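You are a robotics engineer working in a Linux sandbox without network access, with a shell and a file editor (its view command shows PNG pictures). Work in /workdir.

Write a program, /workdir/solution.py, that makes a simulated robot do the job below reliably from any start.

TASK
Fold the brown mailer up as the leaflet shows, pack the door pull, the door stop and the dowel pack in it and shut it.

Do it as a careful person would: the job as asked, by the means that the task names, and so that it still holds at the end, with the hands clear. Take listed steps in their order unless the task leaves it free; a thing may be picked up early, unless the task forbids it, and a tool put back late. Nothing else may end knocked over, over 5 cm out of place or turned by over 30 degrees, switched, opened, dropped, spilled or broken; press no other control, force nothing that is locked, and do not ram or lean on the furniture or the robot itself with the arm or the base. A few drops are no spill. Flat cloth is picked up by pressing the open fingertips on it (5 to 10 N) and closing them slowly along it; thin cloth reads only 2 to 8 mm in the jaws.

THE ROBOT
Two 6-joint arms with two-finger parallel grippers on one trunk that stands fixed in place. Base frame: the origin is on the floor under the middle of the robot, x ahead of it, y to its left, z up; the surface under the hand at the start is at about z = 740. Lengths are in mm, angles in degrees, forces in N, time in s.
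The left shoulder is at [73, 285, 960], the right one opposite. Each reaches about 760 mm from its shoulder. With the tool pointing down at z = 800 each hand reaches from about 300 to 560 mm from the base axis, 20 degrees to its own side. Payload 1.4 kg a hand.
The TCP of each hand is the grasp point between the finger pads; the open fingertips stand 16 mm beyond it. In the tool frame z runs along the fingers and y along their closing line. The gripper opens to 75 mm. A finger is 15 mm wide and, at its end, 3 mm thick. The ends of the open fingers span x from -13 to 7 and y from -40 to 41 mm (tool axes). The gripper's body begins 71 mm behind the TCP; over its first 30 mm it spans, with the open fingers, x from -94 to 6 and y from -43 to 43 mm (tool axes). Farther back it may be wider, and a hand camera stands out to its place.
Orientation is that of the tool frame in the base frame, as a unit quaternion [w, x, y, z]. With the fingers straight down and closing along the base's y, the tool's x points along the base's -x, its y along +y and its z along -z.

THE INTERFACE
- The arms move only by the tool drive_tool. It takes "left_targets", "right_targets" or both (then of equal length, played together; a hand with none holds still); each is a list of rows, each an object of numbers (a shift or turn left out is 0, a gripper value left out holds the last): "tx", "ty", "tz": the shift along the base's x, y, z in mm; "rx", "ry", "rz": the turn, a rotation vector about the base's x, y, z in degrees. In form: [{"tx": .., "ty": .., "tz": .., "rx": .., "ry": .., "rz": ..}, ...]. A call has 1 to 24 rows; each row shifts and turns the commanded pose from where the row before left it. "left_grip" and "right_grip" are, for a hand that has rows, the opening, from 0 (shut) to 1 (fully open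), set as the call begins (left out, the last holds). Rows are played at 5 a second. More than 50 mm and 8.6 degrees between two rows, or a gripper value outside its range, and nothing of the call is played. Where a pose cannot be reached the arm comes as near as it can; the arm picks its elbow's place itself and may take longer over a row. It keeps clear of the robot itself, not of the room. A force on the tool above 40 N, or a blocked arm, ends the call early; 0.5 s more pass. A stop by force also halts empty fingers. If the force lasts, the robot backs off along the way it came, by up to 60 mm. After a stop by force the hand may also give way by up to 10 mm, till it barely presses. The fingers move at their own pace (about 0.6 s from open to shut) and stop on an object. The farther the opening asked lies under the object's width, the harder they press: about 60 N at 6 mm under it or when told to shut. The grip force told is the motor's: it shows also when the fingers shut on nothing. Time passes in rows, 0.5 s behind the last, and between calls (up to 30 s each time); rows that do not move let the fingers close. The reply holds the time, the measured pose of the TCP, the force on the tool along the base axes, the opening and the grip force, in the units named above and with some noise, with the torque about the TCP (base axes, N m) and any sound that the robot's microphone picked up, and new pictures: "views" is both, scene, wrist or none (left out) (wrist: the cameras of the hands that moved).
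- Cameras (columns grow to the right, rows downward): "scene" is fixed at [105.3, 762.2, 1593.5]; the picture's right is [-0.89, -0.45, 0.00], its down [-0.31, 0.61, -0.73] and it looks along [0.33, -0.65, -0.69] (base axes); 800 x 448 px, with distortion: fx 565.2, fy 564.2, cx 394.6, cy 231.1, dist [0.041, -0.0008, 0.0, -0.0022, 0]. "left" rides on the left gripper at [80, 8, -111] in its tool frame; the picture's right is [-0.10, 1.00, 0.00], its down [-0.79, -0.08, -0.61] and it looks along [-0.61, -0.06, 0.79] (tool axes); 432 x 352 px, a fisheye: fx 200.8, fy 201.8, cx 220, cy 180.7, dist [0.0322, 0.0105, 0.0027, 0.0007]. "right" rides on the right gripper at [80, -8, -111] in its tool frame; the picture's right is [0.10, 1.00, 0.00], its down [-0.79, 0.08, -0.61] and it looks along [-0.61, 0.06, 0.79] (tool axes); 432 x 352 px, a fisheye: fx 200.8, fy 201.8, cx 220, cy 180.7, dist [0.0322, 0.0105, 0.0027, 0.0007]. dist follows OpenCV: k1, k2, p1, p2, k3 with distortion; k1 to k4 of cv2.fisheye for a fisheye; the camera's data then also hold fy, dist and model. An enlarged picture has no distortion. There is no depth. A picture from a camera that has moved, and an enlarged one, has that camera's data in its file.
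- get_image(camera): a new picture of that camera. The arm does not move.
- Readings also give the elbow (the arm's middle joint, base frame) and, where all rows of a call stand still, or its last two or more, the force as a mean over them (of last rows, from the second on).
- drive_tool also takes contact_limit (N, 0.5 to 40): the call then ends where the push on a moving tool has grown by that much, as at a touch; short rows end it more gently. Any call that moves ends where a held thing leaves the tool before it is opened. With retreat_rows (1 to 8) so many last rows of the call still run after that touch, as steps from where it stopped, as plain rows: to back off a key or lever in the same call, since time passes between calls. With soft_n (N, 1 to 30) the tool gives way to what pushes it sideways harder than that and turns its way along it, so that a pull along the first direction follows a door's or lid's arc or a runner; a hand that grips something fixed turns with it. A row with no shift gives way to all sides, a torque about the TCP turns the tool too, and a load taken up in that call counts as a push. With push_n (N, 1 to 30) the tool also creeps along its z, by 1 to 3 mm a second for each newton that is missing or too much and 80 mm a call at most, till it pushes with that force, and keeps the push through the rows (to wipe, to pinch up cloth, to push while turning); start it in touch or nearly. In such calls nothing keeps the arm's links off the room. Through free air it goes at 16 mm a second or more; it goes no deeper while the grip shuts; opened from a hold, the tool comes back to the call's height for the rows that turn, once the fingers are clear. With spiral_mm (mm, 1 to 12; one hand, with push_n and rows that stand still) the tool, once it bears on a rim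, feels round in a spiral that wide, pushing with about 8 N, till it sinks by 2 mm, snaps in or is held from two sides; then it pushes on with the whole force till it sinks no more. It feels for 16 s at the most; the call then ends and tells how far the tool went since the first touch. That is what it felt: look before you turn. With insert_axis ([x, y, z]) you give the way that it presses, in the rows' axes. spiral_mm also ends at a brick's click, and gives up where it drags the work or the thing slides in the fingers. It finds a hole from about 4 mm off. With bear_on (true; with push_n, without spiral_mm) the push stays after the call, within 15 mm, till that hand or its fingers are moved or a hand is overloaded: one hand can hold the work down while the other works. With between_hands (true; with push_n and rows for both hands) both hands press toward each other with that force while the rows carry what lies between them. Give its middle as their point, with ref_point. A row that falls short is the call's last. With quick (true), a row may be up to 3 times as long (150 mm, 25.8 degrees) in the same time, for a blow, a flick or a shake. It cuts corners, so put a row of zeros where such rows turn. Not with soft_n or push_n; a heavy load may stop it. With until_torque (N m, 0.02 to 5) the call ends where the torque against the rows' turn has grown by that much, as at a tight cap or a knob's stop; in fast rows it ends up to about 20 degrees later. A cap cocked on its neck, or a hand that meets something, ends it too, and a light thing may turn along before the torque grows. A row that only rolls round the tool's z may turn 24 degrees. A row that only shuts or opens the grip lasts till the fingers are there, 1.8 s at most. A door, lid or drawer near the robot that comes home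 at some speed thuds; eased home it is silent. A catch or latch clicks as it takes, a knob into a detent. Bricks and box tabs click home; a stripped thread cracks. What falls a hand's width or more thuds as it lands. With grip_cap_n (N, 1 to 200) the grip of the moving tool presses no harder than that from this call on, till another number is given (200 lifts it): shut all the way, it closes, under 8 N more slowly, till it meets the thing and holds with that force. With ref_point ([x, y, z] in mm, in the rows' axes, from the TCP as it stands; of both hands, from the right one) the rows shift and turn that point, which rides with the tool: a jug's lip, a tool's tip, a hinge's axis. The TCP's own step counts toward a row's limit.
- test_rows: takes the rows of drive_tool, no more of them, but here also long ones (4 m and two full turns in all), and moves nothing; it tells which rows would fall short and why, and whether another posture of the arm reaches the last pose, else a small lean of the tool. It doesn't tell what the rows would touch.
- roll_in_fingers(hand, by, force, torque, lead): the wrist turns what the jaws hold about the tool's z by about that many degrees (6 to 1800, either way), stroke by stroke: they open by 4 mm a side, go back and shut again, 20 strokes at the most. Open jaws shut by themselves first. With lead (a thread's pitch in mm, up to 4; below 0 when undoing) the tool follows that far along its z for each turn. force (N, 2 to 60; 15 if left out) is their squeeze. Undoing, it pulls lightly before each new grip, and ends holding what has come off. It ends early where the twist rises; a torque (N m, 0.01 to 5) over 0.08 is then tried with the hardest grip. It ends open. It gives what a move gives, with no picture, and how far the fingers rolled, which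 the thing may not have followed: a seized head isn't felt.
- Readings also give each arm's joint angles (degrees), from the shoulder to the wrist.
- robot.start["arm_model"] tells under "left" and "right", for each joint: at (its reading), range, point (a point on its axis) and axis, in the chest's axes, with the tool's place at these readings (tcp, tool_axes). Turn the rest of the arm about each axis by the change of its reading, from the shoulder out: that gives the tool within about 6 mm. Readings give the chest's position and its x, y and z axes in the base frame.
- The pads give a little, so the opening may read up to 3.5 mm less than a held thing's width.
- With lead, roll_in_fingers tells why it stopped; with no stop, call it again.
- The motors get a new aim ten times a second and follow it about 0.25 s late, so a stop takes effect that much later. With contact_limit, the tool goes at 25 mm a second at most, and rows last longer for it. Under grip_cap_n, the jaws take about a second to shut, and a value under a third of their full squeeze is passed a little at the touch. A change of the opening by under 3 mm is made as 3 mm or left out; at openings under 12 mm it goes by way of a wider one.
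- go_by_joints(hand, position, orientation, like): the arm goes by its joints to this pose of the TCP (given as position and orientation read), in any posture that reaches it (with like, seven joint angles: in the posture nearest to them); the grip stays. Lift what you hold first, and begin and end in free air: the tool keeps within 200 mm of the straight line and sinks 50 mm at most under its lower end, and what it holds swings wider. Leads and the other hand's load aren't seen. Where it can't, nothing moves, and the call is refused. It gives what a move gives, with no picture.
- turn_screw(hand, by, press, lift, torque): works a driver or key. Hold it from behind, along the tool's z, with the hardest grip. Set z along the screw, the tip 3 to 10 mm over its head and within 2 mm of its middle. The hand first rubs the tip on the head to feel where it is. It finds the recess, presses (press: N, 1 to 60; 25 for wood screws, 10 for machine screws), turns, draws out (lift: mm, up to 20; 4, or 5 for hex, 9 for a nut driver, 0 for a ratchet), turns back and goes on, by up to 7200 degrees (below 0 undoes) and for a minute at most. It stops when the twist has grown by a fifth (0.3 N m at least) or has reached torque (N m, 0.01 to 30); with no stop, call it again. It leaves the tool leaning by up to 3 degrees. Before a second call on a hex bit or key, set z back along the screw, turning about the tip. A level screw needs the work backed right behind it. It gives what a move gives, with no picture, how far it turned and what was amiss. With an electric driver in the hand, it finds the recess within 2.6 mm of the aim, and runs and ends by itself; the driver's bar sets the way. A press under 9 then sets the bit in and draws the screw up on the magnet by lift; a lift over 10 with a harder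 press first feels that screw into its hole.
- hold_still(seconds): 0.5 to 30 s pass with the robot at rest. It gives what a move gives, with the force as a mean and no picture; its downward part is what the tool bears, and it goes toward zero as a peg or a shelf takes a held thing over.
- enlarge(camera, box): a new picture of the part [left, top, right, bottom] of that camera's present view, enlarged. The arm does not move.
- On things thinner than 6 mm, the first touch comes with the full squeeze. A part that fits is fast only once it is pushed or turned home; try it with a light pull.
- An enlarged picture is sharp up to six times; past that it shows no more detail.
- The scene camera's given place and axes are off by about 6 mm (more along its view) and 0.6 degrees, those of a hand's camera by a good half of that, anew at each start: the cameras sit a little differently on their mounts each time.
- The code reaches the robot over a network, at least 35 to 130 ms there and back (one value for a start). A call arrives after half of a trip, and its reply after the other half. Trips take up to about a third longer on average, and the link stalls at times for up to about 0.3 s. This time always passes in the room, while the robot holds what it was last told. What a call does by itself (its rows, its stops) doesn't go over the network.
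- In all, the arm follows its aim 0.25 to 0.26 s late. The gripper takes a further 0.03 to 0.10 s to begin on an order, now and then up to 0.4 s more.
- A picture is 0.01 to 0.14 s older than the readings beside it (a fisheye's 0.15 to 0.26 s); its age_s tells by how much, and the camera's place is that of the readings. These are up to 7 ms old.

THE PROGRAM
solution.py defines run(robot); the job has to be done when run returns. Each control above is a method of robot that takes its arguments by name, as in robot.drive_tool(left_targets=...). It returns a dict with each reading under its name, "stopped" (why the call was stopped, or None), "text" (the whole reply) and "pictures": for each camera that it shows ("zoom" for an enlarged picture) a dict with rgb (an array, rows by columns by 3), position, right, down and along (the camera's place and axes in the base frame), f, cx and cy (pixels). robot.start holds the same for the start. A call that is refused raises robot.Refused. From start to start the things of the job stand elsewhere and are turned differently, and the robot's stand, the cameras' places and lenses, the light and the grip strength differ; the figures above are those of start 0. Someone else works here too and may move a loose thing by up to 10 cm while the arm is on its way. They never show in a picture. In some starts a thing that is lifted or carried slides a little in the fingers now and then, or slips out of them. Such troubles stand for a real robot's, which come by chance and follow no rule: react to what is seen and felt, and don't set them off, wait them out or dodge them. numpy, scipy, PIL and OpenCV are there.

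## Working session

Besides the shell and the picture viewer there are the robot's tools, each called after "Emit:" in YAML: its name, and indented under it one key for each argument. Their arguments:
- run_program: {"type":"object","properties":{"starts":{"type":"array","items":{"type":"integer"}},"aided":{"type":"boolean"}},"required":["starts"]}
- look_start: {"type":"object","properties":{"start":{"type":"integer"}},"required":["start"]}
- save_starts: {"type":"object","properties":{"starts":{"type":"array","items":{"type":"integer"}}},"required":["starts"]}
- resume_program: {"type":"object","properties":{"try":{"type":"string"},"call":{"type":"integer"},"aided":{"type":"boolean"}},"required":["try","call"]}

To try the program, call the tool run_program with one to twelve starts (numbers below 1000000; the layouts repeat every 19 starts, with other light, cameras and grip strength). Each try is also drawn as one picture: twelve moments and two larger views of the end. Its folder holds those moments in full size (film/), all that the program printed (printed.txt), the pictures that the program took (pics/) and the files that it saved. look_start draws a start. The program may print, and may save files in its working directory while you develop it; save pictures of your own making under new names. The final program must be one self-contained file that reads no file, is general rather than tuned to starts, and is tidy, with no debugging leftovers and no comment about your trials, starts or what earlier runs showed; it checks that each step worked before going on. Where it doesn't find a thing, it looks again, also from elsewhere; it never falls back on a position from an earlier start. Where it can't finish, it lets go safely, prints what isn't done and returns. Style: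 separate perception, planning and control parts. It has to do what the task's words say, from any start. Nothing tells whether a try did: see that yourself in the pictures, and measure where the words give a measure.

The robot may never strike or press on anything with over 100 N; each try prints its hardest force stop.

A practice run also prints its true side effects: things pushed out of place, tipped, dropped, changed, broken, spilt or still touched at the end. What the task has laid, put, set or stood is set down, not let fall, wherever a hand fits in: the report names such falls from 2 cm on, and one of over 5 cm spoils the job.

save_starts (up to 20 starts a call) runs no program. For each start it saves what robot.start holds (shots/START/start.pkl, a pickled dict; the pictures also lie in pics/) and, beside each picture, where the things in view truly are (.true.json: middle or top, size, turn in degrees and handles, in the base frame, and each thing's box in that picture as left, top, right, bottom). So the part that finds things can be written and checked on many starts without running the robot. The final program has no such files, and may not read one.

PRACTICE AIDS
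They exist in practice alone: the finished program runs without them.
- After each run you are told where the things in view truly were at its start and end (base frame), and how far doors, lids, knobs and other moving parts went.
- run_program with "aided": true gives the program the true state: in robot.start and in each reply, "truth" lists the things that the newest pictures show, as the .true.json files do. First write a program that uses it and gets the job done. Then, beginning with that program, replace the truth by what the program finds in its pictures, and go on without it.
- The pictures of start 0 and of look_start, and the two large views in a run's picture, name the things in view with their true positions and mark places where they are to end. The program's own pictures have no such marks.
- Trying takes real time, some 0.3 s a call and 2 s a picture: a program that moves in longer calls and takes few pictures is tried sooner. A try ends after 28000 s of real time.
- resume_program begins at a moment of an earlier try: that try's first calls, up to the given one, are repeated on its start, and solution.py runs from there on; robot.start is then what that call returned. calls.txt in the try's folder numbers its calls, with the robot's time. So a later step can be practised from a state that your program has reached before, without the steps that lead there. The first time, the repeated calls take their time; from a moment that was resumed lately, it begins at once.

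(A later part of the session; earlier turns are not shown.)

Emit:
run_program:
  starts: [0,1,2,3,4,5,6,7,8,9,10,11]
  aided: true

```text
start 0: the program ran to its end; ended at 149 s after 73 calls; force stops 0; side effects: none; picture: runs/084_start0/film.png
truly, at the start (base frame, mm): brown mailer middle [299.0, -92.0, 741.0], turned -79.0 degrees; door pull middle [461.0, 186.0, 748.0], turned -121.0 degrees; brown mailer inside top [303.0, -91.0, 743.0], turned -79.0 degrees; door stop middle [433.0, -444.0, 748.0], turned -87.0 degrees; dowel pack middle [536.0, -273.0, 748.0], turned 114.0 degrees; brown mailer left outer wall middle [271.0, 51.0, 741.0], turned to 0.0 degrees (shut 90.0, open 0.0); brown mailer left wall top middle [263.0, 90.0, 741.0], turned to 0.0 degrees (shut 90.0, open 0.0); brown mailer left front ear middle [176.0, 20.0, 741.0], turned to -0.0 degrees (shut 90.0, open 0.0); brown mailer left back ear middle [370.0, 59.0, 741.0], turned to 0.0 degrees (shut 90.0, open 0.0); brown mailer left inner wall middle [255.0, 128.0, 741.0], turned to 0.0 degrees (shut 90.0, open 0.0); brown mailer front wall middle [201.0, -111.0, 741.0], turned to 0.0 degrees (shut 90.0, open 0.0); brown mailer back wall middle [398.0, -72.0, 741.0], turned to -0.0 degrees (shut 90.0, open 0.0); brown mailer right outer wall middle [328.0, -234.0, 741.0], turned to -0.0 degrees (shut 90.0, open 0.0); brown mailer right wall top middle [336.0, -273.0, 741.0], turned to 0.0 degrees (shut 90.0, open 0.0); brown mailer right inner wall middle [344.0, -311.0, 741.0], turned to 0.0 degrees (shut 90.0, open 0.0); brown mailer right front ear middle [229.0, -242.0, 741.0], turned to -0.0 degrees (shut 90.0, open 0.0)
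truly, at the end (base frame, mm): brown mailer middle [299.0, -92.0, 741.0], turned -79.0 degrees; door pull middle [461.0, 186.0, 748.0], turned -121.0 degrees; brown mailer inside top [303.0, -91.0, 743.0], turned -79.0 degrees; door stop middle [433.0, -444.0, 748.0], turned -87.0 degrees; dowel pack middle [536.0, -273.0, 748.0], turned 114.0 degrees; brown mailer right inner wall middle [344.0, -311.0, 741.0], turned to 0.0 degrees (shut 90.0, open 0.0); brown mailer right wall top middle [336.0, -273.0, 741.0], turned to 0.0 degrees (shut 90.0, open 0.0); brown mailer right front ear middle [229.0, -242.0, 741.0], turned to -0.0 degrees (shut 90.0, open 0.0); brown mailer right outer wall middle [328.0, -234.0, 741.0], turned to -0.0 degrees (shut 90.0, open 0.0); brown mailer right back ear middle [423.0, -203.0, 741.0], turned to 0.0 degrees (shut 90.0, open 0.0); brown mailer left inner wall middle [255.0, 128.0, 741.0], turned to 0.0 degrees (shut 90.0, open 0.0); brown mailer front wall middle [201.0, -111.0, 741.0], turned to 0.0 degrees (shut 90.0, open 0.0); brown mailer right lid wing middle [520.0, -174.0, 741.0], turned to 0.0 degrees (shut 90.0, open 0.0)
truly, parts that move: brown mailer left outer wall turns from 90 (shut) to 0 (open) degrees: 0 at the start, 0 to 0 on the way, 0 at the end; brown mailer left wall top turns from 90 (shut) to 0 (open) degrees: 0 at the start, 0 to 0 on the way, 0 at the end; brown mailer left front ear turns from 90 (shut) to 0 (open) degrees: -0 at the start, -0 to -0 on the way, -0 at the end; brown mailer left back ear turns from 90 (shut) to 0 (open) degrees: 0 at the start, 0 to 0 on the way, 0 at the end; brown mailer left inner wall turns from 90 (shut) to 0 (open) degrees: 0 at the start, 0 to 0 on the way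, 0 at the end; brown mailer front wall turns from 90 (shut) to 0 (open) degrees: 0 at the start, 0 to 0 on the way, 0 at the end; brown mailer back wall turns from 90 (shut) to 0 (open) degrees: -0 at the start, -0 to -0 on the way, -0 at the end; brown mailer right outer wall turns from 90 (shut) to 0 (open) degrees: -0 at the start, -0 to -0 on the way, -0 at the end

start 1: the program ran to its end; ended at 144 s after 72 calls; force stops 0; side effects: none; picture: runs/084_start1/film.png
truly, at the start (base frame, mm): brown mailer middle [341.0, -116.0, 741.0], turned -99.0 degrees; door pull middle [368.0, 265.0, 748.0], turned -38.0 degrees; brown mailer inside top [345.0, -116.0, 743.0], turned -99.0 degrees; door stop middle [454.0, -393.0, 748.0], turned 13.0 degrees; dowel pack middle [397.0, -544.0, 748.0], turned 112.0 degrees; brown mailer right wall top middle [312.0, -298.0, 741.0], turned to 0.0 degrees (shut 90.0, open 0.0); brown mailer right inner wall middle [305.0, -337.0, 741.0], turned to 0.0 degrees (shut 90.0, open 0.0); brown mailer right outer wall middle [318.0, -259.0, 741.0], turned to -0.0 degrees (shut 90.0, open 0.0); brown mailer right front ear middle [222.0, -232.0, 741.0], turned to -0.0 degrees (shut 90.0, open 0.0); brown mailer left front ear middle [265.0, 32.0, 741.0], turned to -0.0 degrees (shut 90.0, open 0.0); brown mailer left outer wall middle [365.0, 27.0, 741.0], turned to 0.0 degrees (shut 90.0, open 0.0); brown mailer right back ear middle [418.0, -264.0, 741.0], turned to 0.0 degrees (shut 90.0, open 0.0); brown mailer left wall top middle [371.0, 67.0, 741.0], turned to 0.0 degrees (shut 90.0, open 0.0); brown mailer front wall middle [243.0, -99.0, 741.0], turned to 0.0 degrees (shut 90.0, open 0.0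); brown mailer left inner wall middle [378.0, 105.0, 741.0], turned to 0.0 degrees (shut 90.0, open 0.0); brown mailer left back ear middle [461.0, 0.0, 741.0], turned to 0.0 degrees (shut 90.0, open 0.0)
truly, at the end (base frame, mm): brown mailer middle [341.0, -116.0, 741.0], turned -99.0 degrees; door pull middle [368.0, 265.0, 748.0], turned -38.0 degrees; brown mailer inside top [345.0, -116.0, 743.0], turned -99.0 degrees; door stop middle [454.0, -393.0, 748.0], turned 13.0 degrees; dowel pack middle [397.0, -544.0, 748.0], turned 112.0 degrees; brown mailer right inner wall middle [305.0, -337.0, 741.0], turned to 0.0 degrees (shut 90.0, open 0.0); brown mailer right wall top middle [312.0, -298.0, 741.0], turned to 0.0 degrees (shut 90.0, open 0.0); brown mailer right outer wall middle [318.0, -259.0, 741.0], turned to -0.0 degrees (shut 90.0, open 0.0); brown mailer right front ear middle [222.0, -232.0, 741.0], turned to -0.0 degrees (shut 90.0, open 0.0); brown mailer right back ear middle [418.0, -264.0, 741.0], turned to 0.0 degrees (shut 90.0, open 0.0); brown mailer right lid wing middle [519.0, -271.0, 741.0], turned to 0.0 degrees (shut 90.0, open 0.0); brown mailer front wall middle [243.0, -99.0, 741.0], turned to 0.0 degrees (shut 90.0, open 0.0); brown mailer left inner wall middle [378.0, 105.0, 741.0], turned to 0.0 degrees (shut 90.0, open 0.0)
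truly, parts that move: brown mailer right wall top turns from 90 (shut) to 0 (open) degrees: 0 at the start, 0 to 0 on the way, 0 at the end; brown mailer right inner wall turns from 90 (shut) to 0 (open) degrees: 0 at the start, 0 to 0 on the way, 0 at the end; brown mailer right outer wall turns from 90 (shut) to 0 (open) degrees: -0 at the start, -0 to -0 on the way, -0 at the end; brown mailer right front ear turns from 90 (shut) to 0 (open) degrees: -0 at the start, -0 to -0 on the way, -0 at the end; brown mailer left front ear turns from 90 (shut) to 0 (open) degrees: -0 at the start, -0 to -0 on the way, -0 at the end; brown mailer left outer wall turns from 90 (shut) to 0 (open) degrees: 0 at the start, 0 to 0 on the way, 0 at the end; brown mailer right back ear turns from 90 (shut) to 0 (open) degrees: 0 at the start, 0 to 0 on the way, 0 at the end; brown mailer left wall top turns from 90 (shut) to 0 (open) degrees: 0 at the start, 0 to 0 on the way, 0 at the end

start 2: the program ran to its end; ended at 148 s after 72 calls; force stops 0; side effects: none; picture: runs/084_start2/film.png
truly, at the start (base frame, mm): brown mailer middle [381.0, -34.0, 741.0], turned 21.0 degrees; door pull middle [468.0, 334.0, 748.0], turned 106.0 degrees; brown mailer inside top [380.0, -30.0, 743.0], turned 21.0 degrees; door stop middle [218.0, -373.0, 748.0], turned -53.0 degrees; dowel pack middle [570.0, -373.0, 748.0], turned -101.0 degrees; brown mailer left front ear middle [293.0, -175.0, 741.0], turned to -0.0 degrees (shut 90.0, open 0.0); brown mailer left back ear middle [220.0, 9.0, 741.0], turned to 0.0 degrees (shut 90.0, open 0.0); brown mailer back wall middle [344.0, 60.0, 741.0], turned to -0.0 degrees (shut 90.0, open 0.0); brown mailer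 left lid wing middle [192.0, 107.0, 741.0], turned to 0.0 degrees (shut 90.0, open 0.0); brown mailer lid middle [308.0, 152.0, 741.0], turned to -0.0 degrees (shut 90.0, open 0.0); brown mailer front wall middle [418.0, -128.0, 741.0], turned to 0.0 degrees (shut 90.0, open 0.0); brown mailer left outer wall middle [246.0, -87.0, 741.0], turned to 0.0 degrees (shut 90.0, open 0.0); brown mailer left wall top middle [209.0, -102.0, 741.0], turned to 0.0 degrees (shut 90.0, open 0.0); brown mailer left inner wall middle [172.0, -116.0, 741.0], turned to 0.0 degrees (shut 90.0, open 0.0); brown mailer tuck flap middle [274.0, 240.0, 741.0], turned to -0.0 degrees (shut 90.0, open 0.0); brown mailer right back ear middle [470.0, 107.0, 741.0], turned to 0.0 degrees (shut 90.0, open 0.0)
truly, at the end (base frame, mm): brown mailer middle [381.0, -34.0, 741.0], turned 21.0 degrees; door pull middle [468.0, 334.0, 748.0], turned 106.0 degrees; brown mailer inside top [380.0, -30.0, 743.0], turned 21.0 degrees; door stop middle [218.0, -373.0, 748.0], turned -53.0 degrees; dowel pack middle [570.0, -373.0, 748.0], turned -101.0 degrees; brown mailer tuck flap middle [274.0, 240.0, 741.0], turned to -0.0 degrees (shut 90.0, open 0.0); brown mailer left front ear middle [293.0, -175.0, 741.0], turned to -0.0 degrees (shut 90.0, open 0.0); brown mailer right lid wing middle [424.0, 197.0, 741.0], turned to 0.0 degrees (shut 90.0, open 0.0); brown mailer lid middle [308.0, 152.0, 741.0], turned to -0.0 degrees (shut 90.0, open 0.0); brown mailer left inner wall middle [172.0, -116.0, 741.0], turned to 0.0 degrees (shut 90.0, open 0.0); brown mailer left wall top middle [209.0, -102.0, 741.0], turned to 0.0 degrees (shut 90.0, open 0.0); leaflet middle [652.0, 355.0, 873.0], turned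 -91.0 degrees; brown mailer left lid wing middle [192.0, 107.0, 741.0], turned to 0.0 degrees (shut 90.0, open 0.0); brown mailer front wall middle [418.0, -128.0, 741.0], turned to 0.0 degrees (shut 90.0, open 0.0); brown mailer left outer wall middle [246.0, -87.0, 741.0], turned to 0.0 degrees (shut 90.0, open 0.0)
truly, parts that move: brown mailer left front ear turns from 90 (shut) to 0 (open) degrees: -0 at the start, -0 to -0 on the way, -0 at the end; brown mailer left back ear turns from 90 (shut) to 0 (open) degrees: 0 at the start, 0 to 0 on the way, 0 at the end; brown mailer back wall turns from 90 (shut) to 0 (open) degrees: -0 at the start, -0 to -0 on the way, -0 at the end; brown mailer left lid wing turns from 90 (shut) to 0 (open) degrees: 0 at the start, 0 to 0 on the way, 0 at the end; brown mailer lid turns from 90 (shut) to 0 (open) degrees: -0 at the start, -0 to -0 on the way, -0 at the end; brown mailer front wall turns from 90 (shut) to 0 (open) degrees: 0 at the start, 0 to 0 on the way, 0 at the end; brown mailer left outer wall turns from 90 (shut) to 0 (open) degrees: 0 at the start, 0 to 0 on the way, 0 at the end; brown mailer left wall top turns from 90 (shut) to 0 (open) degrees: 0 at the start, 0 to 0 on the way, 0 at the end

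start 3: the program ran to its end; ended at 153 s after 73 calls; force stops 0; side effects: none; picture: runs/084_start3/film.png
truly, at the start (base frame, mm): brown mailer middle [302.0, -102.0, 741.0], turned -114.0 degrees; door pull middle [272.0, 197.0, 748.0], turned -156.0 degrees; brown mailer inside top [305.0, -104.0, 743.0], turned -114.0 degrees; door stop middle [296.0, -415.0, 748.0], turned 79.0 degrees; dowel pack middle [514.0, -435.0, 748.0], turned -150.0 degrees; brown mailer left front ear middle [267.0, 61.0, 741.0], turned to -0.0 degrees (shut 90.0, open 0.0); brown mailer front wall middle [210.0, -61.0, 741.0], turned to 0.0 degrees (shut 90.0, open 0.0); brown mailer left outer wall middle [361.0, 30.0, 741.0], turned to 0.0 degrees (shut 90.0, open 0.0); brown mailer right lid wing middle [432.0, -298.0, 741.0], turned to 0.0 degrees (shut 90.0, open 0.0); brown mailer right back ear middle [337.0, -265.0, 741.0], turned to 0.0 degrees (shut 90.0, open 0.0); brown mailer left wall top middle [378.0, 66.0, 741.0], turned to 0.0 degrees (shut 90.0, open 0.0); brown mailer right inner wall middle [209.0, -306.0, 741.0], turned to 0.0 degrees (shut 90.0, open 0.0); brown mailer left inner wall middle [394.0, 102.0, 741.0], turned to 0.0 degrees (shut 90.0, open 0.0); brown mailer right wall top middle [225.0, -270.0, 741.0], turned to 0.0 degrees (shut 90.0, open 0.0); brown mailer left back ear middle [447.0, -21.0, 741.0], turned to 0.0 degrees (shut 90.0, open 0.0); brown mailer back wall middle [393.0, -144.0, 741.0], turned to -0.0 degrees (shut 90.0, open 0.0)
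truly, at the end (base frame, mm): brown mailer middle [302.0, -102.0, 741.0], turned -114.0 degrees; door pull middle [272.0, 197.0, 748.0], turned -156.0 degrees; brown mailer inside top [305.0, -104.0, 743.0], turned -114.0 degrees; door stop middle [296.0, -415.0, 748.0], turned 79.0 degrees; dowel pack middle [514.0, -435.0, 748.0], turned -150.0 degrees; brown mailer right inner wall middle [209.0, -306.0, 741.0], turned to 0.0 degrees (shut 90.0, open 0.0); brown mailer right wall top middle [225.0, -270.0, 741.0], turned to 0.0 degrees (shut 90.0, open 0.0); brown mailer right back ear middle [337.0, -265.0, 741.0], turned to 0.0 degrees (shut 90.0, open 0.0); brown mailer right outer wall middle [242.0, -234.0, 741.0], turned to 0.0 degrees (shut 90.0, open 0.0); brown mailer right lid wing middle [432.0, -298.0, 741.0], turned to 0.0 degrees (shut 90.0, open 0.0); brown mailer right front ear middle [156.0, -183.0, 741.0], turned to -0.0 degrees (shut 90.0, open 0.0); brown mailer back wall middle [393.0, -144.0, 741.0], turned to -0.0 degrees (shut 90.0, open 0.0); brown mailer lid middle [483.0, -184.0, 741.0], turned to -0.0 degrees (shut 90.0, open 0.0)
truly, parts that move: brown mailer left front ear turns from 90 (shut) to 0 (open) degrees: -0 at the start, -0 to -0 on the way, -0 at the end; brown mailer front wall turns from 90 (shut) to 0 (open) degrees: 0 at the start, 0 to 0 on the way, 0 at the end; brown mailer left outer wall turns from 90 (shut) to 0 (open) degrees: 0 at the start, 0 to 0 on the way, 0 at the end; brown mailer right lid wing turns from 90 (shut) to 0 (open) degrees: 0 at the start, 0 to 0 on the way, 0 at the end; brown mailer right back ear turns from 90 (shut) to 0 (open) degrees: 0 at the start, 0 to 0 on the way, 0 at the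 end; brown mailer left wall top turns from 90 (shut) to 0 (open) degrees: 0 at the start, 0 to 0 on the way, 0 at the end; brown mailer right inner wall turns from 90 (shut) to 0 (open) degrees: 0 at the start, 0 to 0 on the way, 0 at the end; brown mailer left inner wall turns from 90 (shut) to 0 (open) degrees: 0 at the start, 0 to 0 on the way, 0 at the end

start 4: the program ran to its end; ended at 145 s after 71 calls; force stops 0; side effects: none; picture: runs/084_start4/film.png
truly, at the start (base frame, mm): brown mailer middle [429.0, -159.0, 741.0], turned -87.0 degrees; door pull middle [433.0, 338.0, 748.0], turned 47.0 degrees; brown mailer inside top [433.0, -159.0, 743.0], turned -87.0 degrees; door stop middle [463.0, -490.0, 748.0], turned 169.0 degrees; dowel pack middle [606.0, -395.0, 748.0], turned 123.0 degrees; brown mailer right front ear middle [337.0, -298.0, 741.0], turned to -0.0 degrees (shut 90.0, open 0.0); brown mailer right inner wall middle [441.0, -383.0, 741.0], turned to 0.0 degrees (shut 90.0, open 0.0); brown mailer right wall top middle [439.0, -344.0, 741.0], turned to 0.0 degrees (shut 90.0, open 0.0); brown mailer right outer wall middle [437.0, -304.0, 741.0], turned to -0.0 degrees (shut 90.0, open 0.0); brown mailer left front ear middle [323.0, -31.0, 741.0], turned to -0.0 degrees (shut 90.0, open 0.0); brown mailer left inner wall middle [417.0, 64.0, 741.0], turned to 0.0 degrees (shut 90.0, open 0.0); brown mailer left wall top middle [419.0, 25.0, 741.0], turned to 0.0 degrees (shut 90.0, open 0.0); brown mailer right back ear middle [536.0, -288.0, 741.0], turned to 0.0 degrees (shut 90.0, open 0.0); brown mailer left outer wall middle [421.0, -15.0, 741.0], turned to 0.0 degrees (shut 90.0, open 0.0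); brown mailer front wall middle [329.0, -165.0, 741.0], turned to 0.0 degrees (shut 90.0, open 0.0); brown mailer back wall middle [530.0, -154.0, 741.0], turned to -0.0 degrees (shut 90.0, open 0.0)
truly, at the end (base frame, mm): brown mailer middle [429.0, -159.0, 741.0], turned -87.0 degrees; door pull middle [433.0, 338.0, 748.0], turned 47.0 degrees; brown mailer inside top [433.0, -159.0, 743.0], turned -87.0 degrees; door stop middle [463.0, -490.0, 748.0], turned 169.0 degrees; dowel pack middle [606.0, -395.0, 748.0], turned 123.0 degrees; brown mailer right front ear middle [337.0, -298.0, 741.0], turned to -0.0 degrees (shut 90.0, open 0.0); brown mailer right inner wall middle [441.0, -383.0, 741.0], turned to 0.0 degrees (shut 90.0, open 0.0); brown mailer right wall top middle [439.0, -344.0, 741.0], turned to 0.0 degrees (shut 90.0, open 0.0); brown mailer right outer wall middle [437.0, -304.0, 741.0], turned to -0.0 degrees (shut 90.0, open 0.0); brown mailer front wall middle [329.0, -165.0, 741.0], turned to 0.0 degrees (shut 90.0, open 0.0); brown mailer right back ear middle [536.0, -288.0, 741.0], turned to 0.0 degrees (shut 90.0, open 0.0)
truly, parts that move: brown mailer right front ear turns from 90 (shut) to 0 (open) degrees: -0 at the start, -0 to -0 on the way, -0 at the end; brown mailer right inner wall turns from 90 (shut) to 0 (open) degrees: 0 at the start, 0 to 0 on the way, 0 at the end; brown mailer right wall top turns from 90 (shut) to 0 (open) degrees: 0 at the start, 0 to 0 on the way, 0 at the end; brown mailer right outer wall turns from 90 (shut) to 0 (open) degrees: -0 at the start, -0 to -0 on the way, -0 at the end; brown mailer left front ear turns from 90 (shut) to 0 (open) degrees: -0 at the start, -0 to -0 on the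 way, -0 at the end; brown mailer left inner wall turns from 90 (shut) to 0 (open) degrees: 0 at the start, 0 to 0 on the way, 0 at the end; brown mailer left wall top turns from 90 (shut) to 0 (open) degrees: 0 at the start, 0 to 0 on the way, 0 at the end; brown mailer right back ear turns from 90 (shut) to 0 (open) degrees: 0 at the start, 0 to 0 on the way, 0 at the end

start 5: the program ran to its end; ended at 151 s after 73 calls; force stops 0; side effects: none; picture: runs/084_start5/film.png
truly, at the start (base frame, mm): brown mailer middle [363.0, -146.0, 741.0], turned -98.0 degrees; door pull middle [560.0, 146.0, 748.0], turned 98.0 degrees; brown mailer inside top [367.0, -146.0, 743.0], turned -98.0 degrees; door stop middle [473.0, -375.0, 748.0], turned 4.0 degrees; dowel pack middle [421.0, -574.0, 748.0], turned -48.0 degrees; brown mailer left front ear middle [283.0, 0.0, 741.0], turned to -0.0 degrees (shut 90.0, open 0.0); brown mailer right inner wall middle [334.0, -368.0, 741.0], turned to 0.0 degrees (shut 90.0, open 0.0); brown mailer right wall top middle [339.0, -329.0, 741.0], turned to 0.0 degrees (shut 90.0, open 0.0); brown mailer right outer wall middle [344.0, -289.0, 741.0], turned to -0.0 degrees (shut 90.0, open 0.0); brown mailer left outer wall middle [383.0, -2.0, 741.0], turned to 0.0 degrees (shut 90.0, open 0.0); brown mailer left wall top middle [388.0, 38.0, 741.0], turned to 0.0 degrees (shut 90.0, open 0.0); brown mailer front wall middle [264.0, -132.0, 741.0], turned to 0.0 degrees (shut 90.0, open 0.0); brown mailer right back ear middle [444.0, -291.0, 741.0], turned to 0.0 degrees (shut 90.0, open 0.0); brown mailer left inner wall middle [393.0, 77.0, 741.0], turned to 0.0 degrees (shut 90.0, open 0.0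); brown mailer right front ear middle [248.0, -265.0, 741.0], turned to -0.0 degrees (shut 90.0, open 0.0); brown mailer left back ear middle [479.0, -26.0, 741.0], turned to 0.0 degrees (shut 90.0, open 0.0)
truly, at the end (base frame, mm): brown mailer middle [363.0, -146.0, 741.0], turned -98.0 degrees; door pull middle [560.0, 146.0, 748.0], turned 98.0 degrees; brown mailer inside top [367.0, -146.0, 743.0], turned -98.0 degrees; door stop middle [473.0, -375.0, 748.0], turned 4.0 degrees; dowel pack middle [421.0, -574.0, 748.0], turned -48.0 degrees; brown mailer right inner wall middle [334.0, -368.0, 741.0], turned to 0.0 degrees (shut 90.0, open 0.0); brown mailer right wall top middle [339.0, -329.0, 741.0], turned to 0.0 degrees (shut 90.0, open 0.0); brown mailer right outer wall middle [344.0, -289.0, 741.0], turned to -0.0 degrees (shut 90.0, open 0.0); brown mailer right front ear middle [248.0, -265.0, 741.0], turned to -0.0 degrees (shut 90.0, open 0.0); brown mailer right back ear middle [444.0, -291.0, 741.0], turned to 0.0 degrees (shut 90.0, open 0.0); brown mailer front wall middle [264.0, -132.0, 741.0], turned to 0.0 degrees (shut 90.0, open 0.0); brown mailer right lid wing middle [545.0, -295.0, 741.0], turned to 0.0 degrees (shut 90.0, open 0.0); brown mailer back wall middle [463.0, -159.0, 741.0], turned to -0.0 degrees (shut 90.0, open 0.0)
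truly, parts that move: brown mailer left front ear turns from 90 (shut) to 0 (open) degrees: -0 at the start, -0 to -0 on the way, -0 at the end; brown mailer right inner wall turns from 90 (shut) to 0 (open) degrees: 0 at the start, 0 to 0 on the way, 0 at the end; brown mailer right wall top turns from 90 (shut) to 0 (open) degrees: 0 at the start, 0 to 0 on the way, 0 at the end; brown mailer right outer wall turns from 90 (shut) to 0 (open) degrees: -0 at the start, -0 to -0 on the way, -0 at the end; brown mailer left outer wall turns from 90 (shut) to 0 (open) degrees: 0 at the start, 0 to 0 on the way, 0 at the end; brown mailer left wall top turns from 90 (shut) to 0 (open) degrees: 0 at the start, 0 to 0 on the way, 0 at the end; brown mailer front wall turns from 90 (shut) to 0 (open) degrees: 0 at the start, 0 to 0 on the way, 0 at the end; brown mailer right back ear turns from 90 (shut) to 0 (open) degrees: 0 at the start, 0 to 0 on the way, 0 at the end

start 6: the program ran to its end; ended at 151 s after 72 calls; force stops 0; side effects: none; picture: runs/084_start6/film.png
truly, at the start (base frame, mm): brown mailer middle [382.0, -18.0, 741.0], turned -46.0 degrees; door pull middle [469.0, 416.0, 748.0], turned -95.0 degrees; brown mailer inside top [385.0, -15.0, 743.0], turned -46.0 degrees; door stop middle [324.0, -284.0, 748.0], turned -139.0 degrees; dowel pack middle [658.0, -227.0, 748.0], turned 120.0 degrees; brown mailer left outer wall middle [281.0, 86.0, 741.0], turned to 0.0 degrees (shut 90.0, open 0.0); brown mailer left wall top middle [253.0, 115.0, 741.0], turned to 0.0 degrees (shut 90.0, open 0.0); brown mailer left back ear middle [359.0, 147.0, 741.0], turned to 0.0 degrees (shut 90.0, open 0.0); brown mailer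 right front ear middle [405.0, -183.0, 741.0], turned to -0.0 degrees (shut 90.0, open 0.0); brown mailer left inner wall middle [225.0, 143.0, 741.0], turned to 0.0 degrees (shut 90.0, open 0.0); brown mailer front wall middle [310.0, -88.0, 741.0], turned to 0.0 degrees (shut 90.0, open 0.0); brown mailer left front ear middle [218.0, 9.0, 741.0], turned to -0.0 degrees (shut 90.0, open 0.0); brown mailer right outer wall middle [483.0, -121.0, 741.0], turned to 0.0 degrees (shut 90.0, open 0.0); brown mailer left lid wing middle [438.0, 211.0, 741.0], turned to 0.0 degrees (shut 90.0, open 0.0); brown mailer back wall middle [454.0, 53.0, 741.0], turned to -0.0 degrees (shut 90.0, open 0.0); brown mailer right wall top middle [511.0, -150.0, 741.0], turned to 0.0 degrees (shut 90.0, open 0.0)
truly, at the end (base frame, mm): brown mailer middle [382.0, -18.0, 741.0], turned -46.0 degrees; door pull middle [469.0, 416.0, 748.0], turned -95.0 degrees; brown mailer inside top [385.0, -15.0, 743.0], turned -46.0 degrees; door stop middle [324.0, -284.0, 748.0], turned -139.0 degrees; dowel pack middle [658.0, -227.0, 748.0], turned 120.0 degrees; brown mailer right front ear middle [405.0, -183.0, 741.0], turned to -0.0 degrees (shut 90.0, open 0.0); brown mailer left inner wall middle [225.0, 143.0, 741.0], turned to 0.0 degrees (shut 90.0, open 0.0); brown mailer left lid wing middle [438.0, 211.0, 741.0], turned to 0.0 degrees (shut 90.0, open 0.0); brown mailer left back ear middle [359.0, 147.0, 741.0], turned to 0.0 degrees (shut 90.0, open 0.0); brown mailer left wall top middle [253.0, 115.0, 741.0], turned to 0.0 degrees (shut 90.0, open 0.0); brown mailer front wall middle [310.0, -88.0, 741.0], turned to 0.0 degrees (shut 90.0, open 0.0)
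truly, parts that move: brown mailer left outer wall turns from 90 (shut) to 0 (open) degrees: 0 at the start, 0 to 0 on the way, 0 at the end; brown mailer left wall top turns from 90 (shut) to 0 (open) degrees: 0 at the start, 0 to 0 on the way, 0 at the end; brown mailer left back ear turns from 90 (shut) to 0 (open) degrees: 0 at the start, 0 to 0 on the way, 0 at the end; brown mailer right front ear turns from 90 (shut) to 0 (open) degrees: -0 at the start, -0 to -0 on the way, -0 at the end; brown mailer left inner wall turns from 90 (shut) to 0 (open) degrees: 0 at the start, 0 to 0 on the way, 0 at the end; brown mailer front wall turns from 90 (shut) to 0 (open) degrees: 0 at the start, 0 to 0 on the way, 0 at the end; brown mailer left front ear turns from 90 (shut) to 0 (open) degrees: -0 at the start, -0 to -0 on the way, -0 at the end; brown mailer right outer wall turns from 90 (shut) to 0 (open) degrees: 0 at the start, 0 to 0 on the way, 0 at the end

start 7: the program ran to its end; ended at 151 s after 72 calls; force stops 0; side effects: none; picture: runs/084_start7/film.png
truly, at the start (base frame, mm): brown mailer middle [377.0, 8.0, 741.0], turned -99.0 degrees; door pull middle [326.0, 421.0, 748.0], turned 169.0 degrees; brown mailer inside top [381.0, 7.0, 743.0], turned -99.0 degrees; door stop middle [426.0, -435.0, 748.0], turned 173.0 degrees; dowel pack middle [592.0, -265.0, 748.0], turned -109.0 degrees; brown mailer front wall middle [278.0, 25.0, 741.0], turned to 0.0 degrees (shut 90.0, open 0.0); brown mailer left front ear middle [301.0, 156.0, 741.0], turned to -0.0 degrees (shut 90.0, open 0.0); brown mailer right front ear middle [257.0, -108.0, 741.0], turned to -0.0 degrees (shut 90.0, open 0.0); brown mailer right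 wall top middle [346.0, -174.0, 741.0], turned to 0.0 degrees (shut 90.0, open 0.0); brown mailer right outer wall middle [353.0, -135.0, 741.0], turned to 0.0 degrees (shut 90.0, open 0.0); brown mailer right inner wall middle [340.0, -213.0, 741.0], turned to 0.0 degrees (shut 90.0, open 0.0); brown mailer left outer wall middle [401.0, 151.0, 741.0], turned to 0.0 degrees (shut 90.0, open 0.0); brown mailer right back ear middle [453.0, -140.0, 741.0], turned to 0.0 degrees (shut 90.0, open 0.0); brown mailer left wall top middle [407.0, 190.0, 741.0], turned to 0.0 degrees (shut 90.0, open 0.0); brown mailer left inner wall middle [414.0, 229.0, 741.0], turned to 0.0 degrees (shut 90.0, open 0.0); brown mailer back wall middle [476.0, -8.0, 741.0], turned to -0.0 degrees (shut 90.0, open 0.0)
truly, at the end (base frame, mm): brown mailer middle [377.0, 8.0, 741.0], turned -99.0 degrees; door pull middle [326.0, 421.0, 748.0], turned 169.0 degrees; brown mailer inside top [381.0, 7.0, 743.0], turned -99.0 degrees; door stop middle [426.0, -435.0, 748.0], turned 173.0 degrees; dowel pack middle [592.0, -265.0, 748.0], turned -109.0 degrees; brown mailer right inner wall middle [340.0, -213.0, 741.0], turned to 0.0 degrees (shut 90.0, open 0.0); brown mailer left inner wall middle [414.0, 229.0, 741.0], turned to 0.0 degrees (shut 90.0, open 0.0); brown mailer left wall top middle [407.0, 190.0, 741.0], turned to 0.0 degrees (shut 90.0, open 0.0); brown mailer left front ear middle [301.0, 156.0, 741.0], turned to -0.0 degrees (shut 90.0, open 0.0); brown mailer right wall top middle [346.0, -174.0, 741.0], turned to 0.0 degrees (shut 90.0, open 0.0); brown mailer left outer wall middle [401.0, 151.0, 741.0], turned to 0.0 degrees (shut 90.0, open 0.0); brown mailer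 right outer wall middle [353.0, -135.0, 741.0], turned to 0.0 degrees (shut 90.0, open 0.0); brown mailer right front ear middle [257.0, -108.0, 741.0], turned to -0.0 degrees (shut 90.0, open 0.0)
truly, parts that move: brown mailer front wall turns from 90 (shut) to 0 (open) degrees: 0 at the start, 0 to 0 on the way, 0 at the end; brown mailer left front ear turns from 90 (shut) to 0 (open) degrees: -0 at the start, -0 to -0 on the way, -0 at the end; brown mailer right front ear turns from 90 (shut) to 0 (open) degrees: -0 at the start, -0 to -0 on the way, -0 at the end; brown mailer right wall top turns from 90 (shut) to 0 (open) degrees: 0 at the start, 0 to 0 on the way, 0 at the end; brown mailer right outer wall turns from 90 (shut) to 0 (open) degrees: 0 at the start, 0 to 0 on the way, 0 at the end; brown mailer right inner wall turns from 90 (shut) to 0 (open) degrees: 0 at the start, 0 to 0 on the way, 0 at the end; brown mailer left outer wall turns from 90 (shut) to 0 (open) degrees: 0 at the start, 0 to 0 on the way, 0 at the end; brown mailer right back ear turns from 90 (shut) to 0 (open) degrees: 0 at the start, 0 to 0 on the way, 0 at the end

start 8: the program ran to its end; ended at 145 s after 73 calls; force stops 0; side effects: none; picture: runs/084_start8/film.png
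truly, at the start (base frame, mm): brown mailer middle [431.0, 74.0, 741.0], turned -135.0 degrees; door pull middle [417.0, 365.0, 748.0], turned 145.0 degrees; brown mailer inside top [434.0, 71.0, 743.0], turned -135.0 degrees; door stop middle [280.0, -244.0, 748.0], turned -73.0 degrees; dowel pack middle [407.0, -245.0, 748.0], turned 86.0 degrees; brown mailer front wall middle [360.0, 145.0, 741.0], turned to 0.0 degrees (shut 90.0, open 0.0); brown mailer right front ear middle [266.0, 49.0, 741.0], turned to -0.0 degrees (shut 90.0, open 0.0); brown mailer right inner wall middle [273.0, -85.0, 741.0], turned to 0.0 degrees (shut 90.0, open 0.0); brown mailer right wall top middle [301.0, -57.0, 741.0], turned to 0.0 degrees (shut 90.0, open 0.0); brown mailer right outer wall middle [329.0, -29.0, 741.0], turned to 0.0 degrees (shut 90.0, open 0.0); brown mailer right back ear middle [407.0, -91.0, 741.0], turned to 0.0 degrees (shut 90.0, open 0.0); brown mailer left front ear middle [455.0, 239.0, 741.0], turned to -0.0 degrees (shut 90.0, open 0.0); brown mailer right lid wing middle [485.0, -155.0, 741.0], turned to 0.0 degrees (shut 90.0, open 0.0); brown mailer left outer wall middle [533.0, 177.0, 741.0], turned to 0.0 degrees (shut 90.0, open 0.0); brown mailer back wall middle [502.0, 3.0, 741.0], turned to -0.0 degrees (shut 90.0, open 0.0); brown mailer left wall top middle [561.0, 205.0, 741.0], turned to 0.0 degrees (shut 90.0, open 0.0)
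truly, at the end (base frame, mm): brown mailer middle [431.0, 74.0, 741.0], turned -135.0 degrees; door pull middle [417.0, 365.0, 748.0], turned 145.0 degrees; brown mailer inside top [434.0, 71.0, 743.0], turned -135.0 degrees; door stop middle [280.0, -244.0, 748.0], turned -73.0 degrees; dowel pack middle [407.0, -245.0, 748.0], turned 86.0 degrees; brown mailer left front ear middle [455.0, 239.0, 741.0], turned to -0.0 degrees (shut 90.0, open 0.0); brown mailer front wall middle [360.0, 145.0, 741.0], turned to 0.0 degrees (shut 90.0, open 0.0); brown mailer right lid wing middle [485.0, -155.0, 741.0], turned to 0.0 degrees (shut 90.0, open 0.0); brown mailer right inner wall middle [273.0, -85.0, 741.0], turned to 0.0 degrees (shut 90.0, open 0.0)
truly, parts that move: brown mailer front wall turns from 90 (shut) to 0 (open) degrees: 0 at the start, 0 to 0 on the way, 0 at the end; brown mailer right front ear turns from 90 (shut) to 0 (open) degrees: -0 at the start, -0 to -0 on the way, -0 at the end; brown mailer right inner wall turns from 90 (shut) to 0 (open) degrees: 0 at the start, 0 to 0 on the way, 0 at the end; brown mailer right wall top turns from 90 (shut) to 0 (open) degrees: 0 at the start, 0 to 0 on the way, 0 at the end; brown mailer right outer wall turns from 90 (shut) to 0 (open) degrees: 0 at the start, 0 to 0 on the way, 0 at the end; brown mailer right back ear turns from 90 (shut) to 0 (open) degrees: 0 at the start, 0 to 0 on the way, 0 at the end; brown mailer left front ear turns from 90 (shut) to 0 (open) degrees: -0 at the start, -0 to -0 on the way, -0 at the end; brown mailer right lid wing turns from 90 (shut) to 0 (open) degrees: 0 at the start, 0 to 0 on the way, 0 at the end

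start 9: the program ran to its end; ended at 146 s after 73 calls; force stops 0; side effects: none; picture: runs/084_start9/film.png
truly, at the start (base frame, mm): brown mailer middle [402.0, 36.0, 741.0], turned 24.0 degrees; door pull middle [512.0, 413.0, 748.0], turned -178.0 degrees; brown mailer inside top [400.0, 40.0, 743.0], turned 24.0 degrees; door stop middle [385.0, -252.0, 748.0], turned -24.0 degrees; dowel pack middle [632.0, -178.0, 748.0], turned -175.0 degrees; brown mailer left front ear middle [320.0, -109.0, 741.0], turned to -0.0 degrees (shut 90.0, open 0.0); brown mailer back wall middle [361.0, 128.0, 741.0], turned to -0.0 degrees (shut 90.0, open 0.0); brown mailer lid middle [320.0, 218.0, 741.0], turned to -0.0 degrees (shut 90.0, open 0.0); brown mailer left outer wall middle [269.0, -23.0, 741.0], turned to -0.0 degrees (shut 90.0, open 0.0); brown mailer left wall top middle [233.0, -39.0, 741.0], turned to 0.0 degrees (shut 90.0, open 0.0); brown mailer right lid wing middle [434.0, 269.0, 741.0], turned to 0.0 degrees (shut 90.0, open 0.0); brown mailer left inner wall middle [197.0, -55.0, 741.0], turned to 0.0 degrees (shut 90.0, open 0.0); brown mailer right back ear middle [484.0, 181.0, 741.0], turned to 0.0 degrees (shut 90.0, open 0.0); brown mailer front wall middle [443.0, -55.0, 741.0], turned to 0.0 degrees (shut 90.0, open 0.0); brown mailer tuck flap middle [282.0, 305.0, 741.0], turned to -0.0 degrees (shut 90.0, open 0.0); brown mailer left lid wing middle [207.0, 168.0, 741.0], turned to 0.0 degrees (shut 90.0, open 0.0)
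truly, at the end (base frame, mm): brown mailer middle [402.0, 36.0, 741.0], turned 24.0 degrees; door pull middle [512.0, 413.0, 748.0], turned -178.0 degrees; brown mailer inside top [400.0, 40.0, 743.0], turned 24.0 degrees; door stop middle [385.0, -252.0, 748.0], turned -24.0 degrees; dowel pack middle [632.0, -178.0, 748.0], turned -175.0 degrees; brown mailer tuck flap middle [282.0, 305.0, 741.0], turned to -0.0 degrees (shut 90.0, open 0.0); brown mailer lid middle [320.0, 218.0, 741.0], turned to -0.0 degrees (shut 90.0, open 0.0); brown mailer right lid wing middle [434.0, 269.0, 741.0], turned to 0.0 degrees (shut 90.0, open 0.0); brown mailer left lid wing middle [207.0, 168.0, 741.0], turned to 0.0 degrees (shut 90.0, open 0.0); brown mailer back wall middle [361.0, 128.0, 741.0], turned to -0.0 degrees (shut 90.0, open 0.0); brown mailer right back ear middle [484.0, 181.0, 741.0], turned to 0.0 degrees (shut 90.0, open 0.0); brown mailer left front ear middle [320.0, -109.0, 741.0], turned to -0.0 degrees (shut 90.0, open 0.0)
truly, parts that move: brown mailer left front ear turns from 90 (shut) to 0 (open) degrees: -0 at the start, -0 to -0 on the way, -0 at the end; brown mailer back wall turns from 90 (shut) to 0 (open) degrees: -0 at the start, -0 to -0 on the way, -0 at the end; brown mailer lid turns from 90 (shut) to 0 (open) degrees: -0 at the start, -0 to -0 on the way, -0 at the end; brown mailer left outer wall turns from 90 (shut) to 0 (open) degrees: -0 at the start, -0 to -0 on the way, -0 at the end; brown mailer left wall top turns from 90 (shut) to 0 (open) degrees: 0 at the start, 0 to 0 on the way, 0 at the end; brown mailer right lid wing turns from 90 (shut) to 0 (open) degrees: 0 at the start, 0 to 0 on the way, 0 at the end; brown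 mailer left inner wall turns from 90 (shut) to 0 (open) degrees: 0 at the start, 0 to 0 on the way, 0 at the end; brown mailer right back ear turns from 90 (shut) to 0 (open) degrees: 0 at the start, 0 to 0 on the way, 0 at the end

start 10: the program ran to its end; ended at 157 s after 71 calls; force stops 0; side effects: none; picture: runs/084_start10/film.png
truly, at the start (base frame, mm): brown mailer middle [464.0, 186.0, 741.0], turned 154.0 degrees; door pull middle [502.0, 425.0, 748.0], turned -131.0 degrees; brown mailer inside top [462.0, 183.0, 743.0], turned 154.0 degrees; door stop middle [545.0, -324.0, 748.0], turned -153.0 degrees; dowel pack middle [394.0, -235.0, 748.0], turned 30.0 degrees; brown mailer right outer wall middle [334.0, 250.0, 741.0], turned to -0.0 degrees (shut 90.0, open 0.0); brown mailer right wall top middle [298.0, 268.0, 741.0], turned to 0.0 degrees (shut 90.0, open 0.0); brown mailer tuck flap middle [333.0, -78.0, 741.0], turned to -0.0 degrees (shut 90.0, open 0.0); brown mailer right back ear middle [300.0, 157.0, 741.0], turned to 0.0 degrees (shut 90.0, open 0.0); brown mailer right inner wall middle [263.0, 285.0, 741.0], turned to 0.0 degrees (shut 90.0, open 0.0); brown mailer right lid wing middle [264.0, 62.0, 741.0], turned to 0.0 degrees (shut 90.0, open 0.0); brown mailer lid middle [375.0, 7.0, 741.0], turned to -0.0 degrees (shut 90.0, open 0.0); brown mailer right front ear middle [388.0, 334.0, 741.0], turned to -0.0 degrees (shut 90.0, open 0.0); brown mailer back wall middle [419.0, 96.0, 741.0], turned to -0.0 degrees (shut 90.0, open 0.0); brown mailer front wall middle [508.0, 276.0, 741.0], turned to 0.0 degrees (shut 90.0, open 0.0); brown mailer left lid wing middle [487.0, -48.0, 741.0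], turned to 0.0 degrees (shut 90.0, open 0.0)
truly, at the end (base frame, mm): brown mailer middle [464.0, 186.0, 741.0], turned 154.0 degrees; door pull middle [502.0, 425.0, 748.0], turned -131.0 degrees; brown mailer inside top [462.0, 183.0, 743.0], turned 154.0 degrees; door stop middle [545.0, -324.0, 748.0], turned -153.0 degrees; dowel pack middle [394.0, -235.0, 748.0], turned 30.0 degrees; brown mailer right inner wall middle [263.0, 285.0, 741.0], turned to 0.0 degrees (shut 90.0, open 0.0); brown mailer right front ear middle [388.0, 334.0, 741.0], turned to -0.0 degrees (shut 90.0, open 0.0); brown mailer right wall top middle [298.0, 268.0, 741.0], turned to 0.0 degrees (shut 90.0, open 0.0); brown mailer right outer wall middle [334.0, 250.0, 741.0], turned to -0.0 degrees (shut 90.0, open 0.0); brown mailer right back ear middle [300.0, 157.0, 741.0], turned to 0.0 degrees (shut 90.0, open 0.0); brown mailer front wall middle [508.0, 276.0, 741.0], turned to 0.0 degrees (shut 90.0, open 0.0)
truly, parts that move: brown mailer right outer wall turns from 90 (shut) to 0 (open) degrees: -0 at the start, -0 to -0 on the way, -0 at the end; brown mailer right wall top turns from 90 (shut) to 0 (open) degrees: 0 at the start, 0 to 0 on the way, 0 at the end; brown mailer tuck flap turns from 90 (shut) to 0 (open) degrees: -0 at the start, -0 to -0 on the way, -0 at the end; brown mailer right back ear turns from 90 (shut) to 0 (open) degrees: 0 at the start, 0 to 0 on the way, 0 at the end; brown mailer right inner wall turns from 90 (shut) to 0 (open) degrees: 0 at the start, 0 to 0 on the way, 0 at the end; brown mailer right lid wing turns from 90 (shut) to 0 (open) degrees: 0 at the start, 0 to 0 on the way, 0 at the end; brown mailer lid turns from 90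 (shut) to 0 (open) degrees: -0 at the start, -0 to -0 on the way, -0 at the end; brown mailer right front ear turns from 90 (shut) to 0 (open) degrees: -0 at the start, -0 to -0 on the way, -0 at the end

start 11: the program ran to its end; ended at 145 s after 72 calls; force stops 0; side effects: none; picture: runs/084_start11/film.png
truly, at the start (base frame, mm): brown mailer middle [489.0, -19.0, 741.0], turned 130.0 degrees; door pull middle [545.0, 238.0, 748.0], turned -53.0 degrees; brown mailer inside top [486.0, -22.0, 743.0], turned 130.0 degrees; door stop middle [419.0, -429.0, 748.0], turned -135.0 degrees; dowel pack middle [718.0, -415.0, 748.0], turned -90.0 degrees; brown mailer lid middle [338.0, -149.0, 741.0], turned to -0.0 degrees (shut 90.0, open 0.0); brown mailer tuck flap middle [265.0, -210.0, 741.0], turned to -0.0 degrees (shut 90.0, open 0.0); brown mailer right back ear middle [327.0, 18.0, 741.0], turned to 0.0 degrees (shut 90.0, open 0.0); brown mailer right lid wing middle [257.0, -54.0, 741.0], turned to 0.0 degrees (shut 90.0, open 0.0); brown mailer right inner wall middle [344.0, 151.0, 741.0], turned to 0.0 degrees (shut 90.0, open 0.0); brown mailer right wall top middle [370.0, 122.0, 741.0], turned to 0.0 degrees (shut 90.0, open 0.0); brown mailer right outer wall middle [396.0, 91.0, 741.0], turned to 0.0 degrees (shut 90.0, open 0.0); brown mailer back wall middle [413.0, -85.0, 741.0], turned to -0.0 degrees (shut 90.0, open 0.0); brown mailer left lid wing middle [418.0, -244.0, 741.0], turned to 0.0 degrees (shut 90.0, open 0.0); brown mailer left back ear middle [501.0, -186.0, 741.0], turned to 0.0 degrees (shut 90.0, open 0.0); brown mailer right front ear middle [478.0, 147.0, 741.0], turned to -0.0 degrees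 (shut 90.0, open 0.0)
truly, at the end (base frame, mm): brown mailer middle [489.0, -19.0, 741.0], turned 130.0 degrees; door pull middle [545.0, 238.0, 748.0], turned -53.0 degrees; brown mailer inside top [486.0, -22.0, 743.0], turned 130.0 degrees; door stop middle [419.0, -429.0, 748.0], turned -135.0 degrees; dowel pack middle [718.0, -415.0, 748.0], turned -90.0 degrees; brown mailer tuck flap middle [265.0, -210.0, 741.0], turned to -0.0 degrees (shut 90.0, open 0.0); brown mailer left lid wing middle [418.0, -244.0, 741.0], turned to 0.0 degrees (shut 90.0, open 0.0); brown mailer lid middle [338.0, -149.0, 741.0], turned to -0.0 degrees (shut 90.0, open 0.0); brown mailer right inner wall middle [344.0, 151.0, 741.0], turned to 0.0 degrees (shut 90.0, open 0.0); brown mailer left back ear middle [501.0, -186.0, 741.0], turned to 0.0 degrees (shut 90.0, open 0.0)
truly, parts that move: brown mailer lid turns from 90 (shut) to 0 (open) degrees: -0 at the start, -0 to -0 on the way, -0 at the end; brown mailer tuck flap turns from 90 (shut) to 0 (open) degrees: -0 at the start, -0 to -0 on the way, -0 at the end; brown mailer right back ear turns from 90 (shut) to 0 (open) degrees: 0 at the start, 0 to 0 on the way, 0 at the end; brown mailer right lid wing turns from 90 (shut) to 0 (open) degrees: 0 at the start, 0 to 0 on the way, 0 at the end; brown mailer right inner wall turns from 90 (shut) to 0 (open) degrees: 0 at the start, 0 to 0 on the way, 0 at the end; brown mailer right wall top turns from 90 (shut) to 0 (open) degrees: 0 at the start, 0 to 0 on the way, 0 at the end; brown mailer right outer wall turns from 90 (shut) to 0 (open) degrees: 0 at the start, 0 to 0 on the way, 0 at the end; brown mailer back wall turns from 90 (shut) to 0 (open) degrees: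 -0 at the start, -0 to -0 on the way, -0 at the end
```

```bash
cd /workdir; ls runs | tail -13
```

```text
083_start13
084_start0
084_start1
084_start10
084_start11
084_start2
084_start3
084_start4
084_start5
084_start6
084_start7
084_start8
084_start9
```

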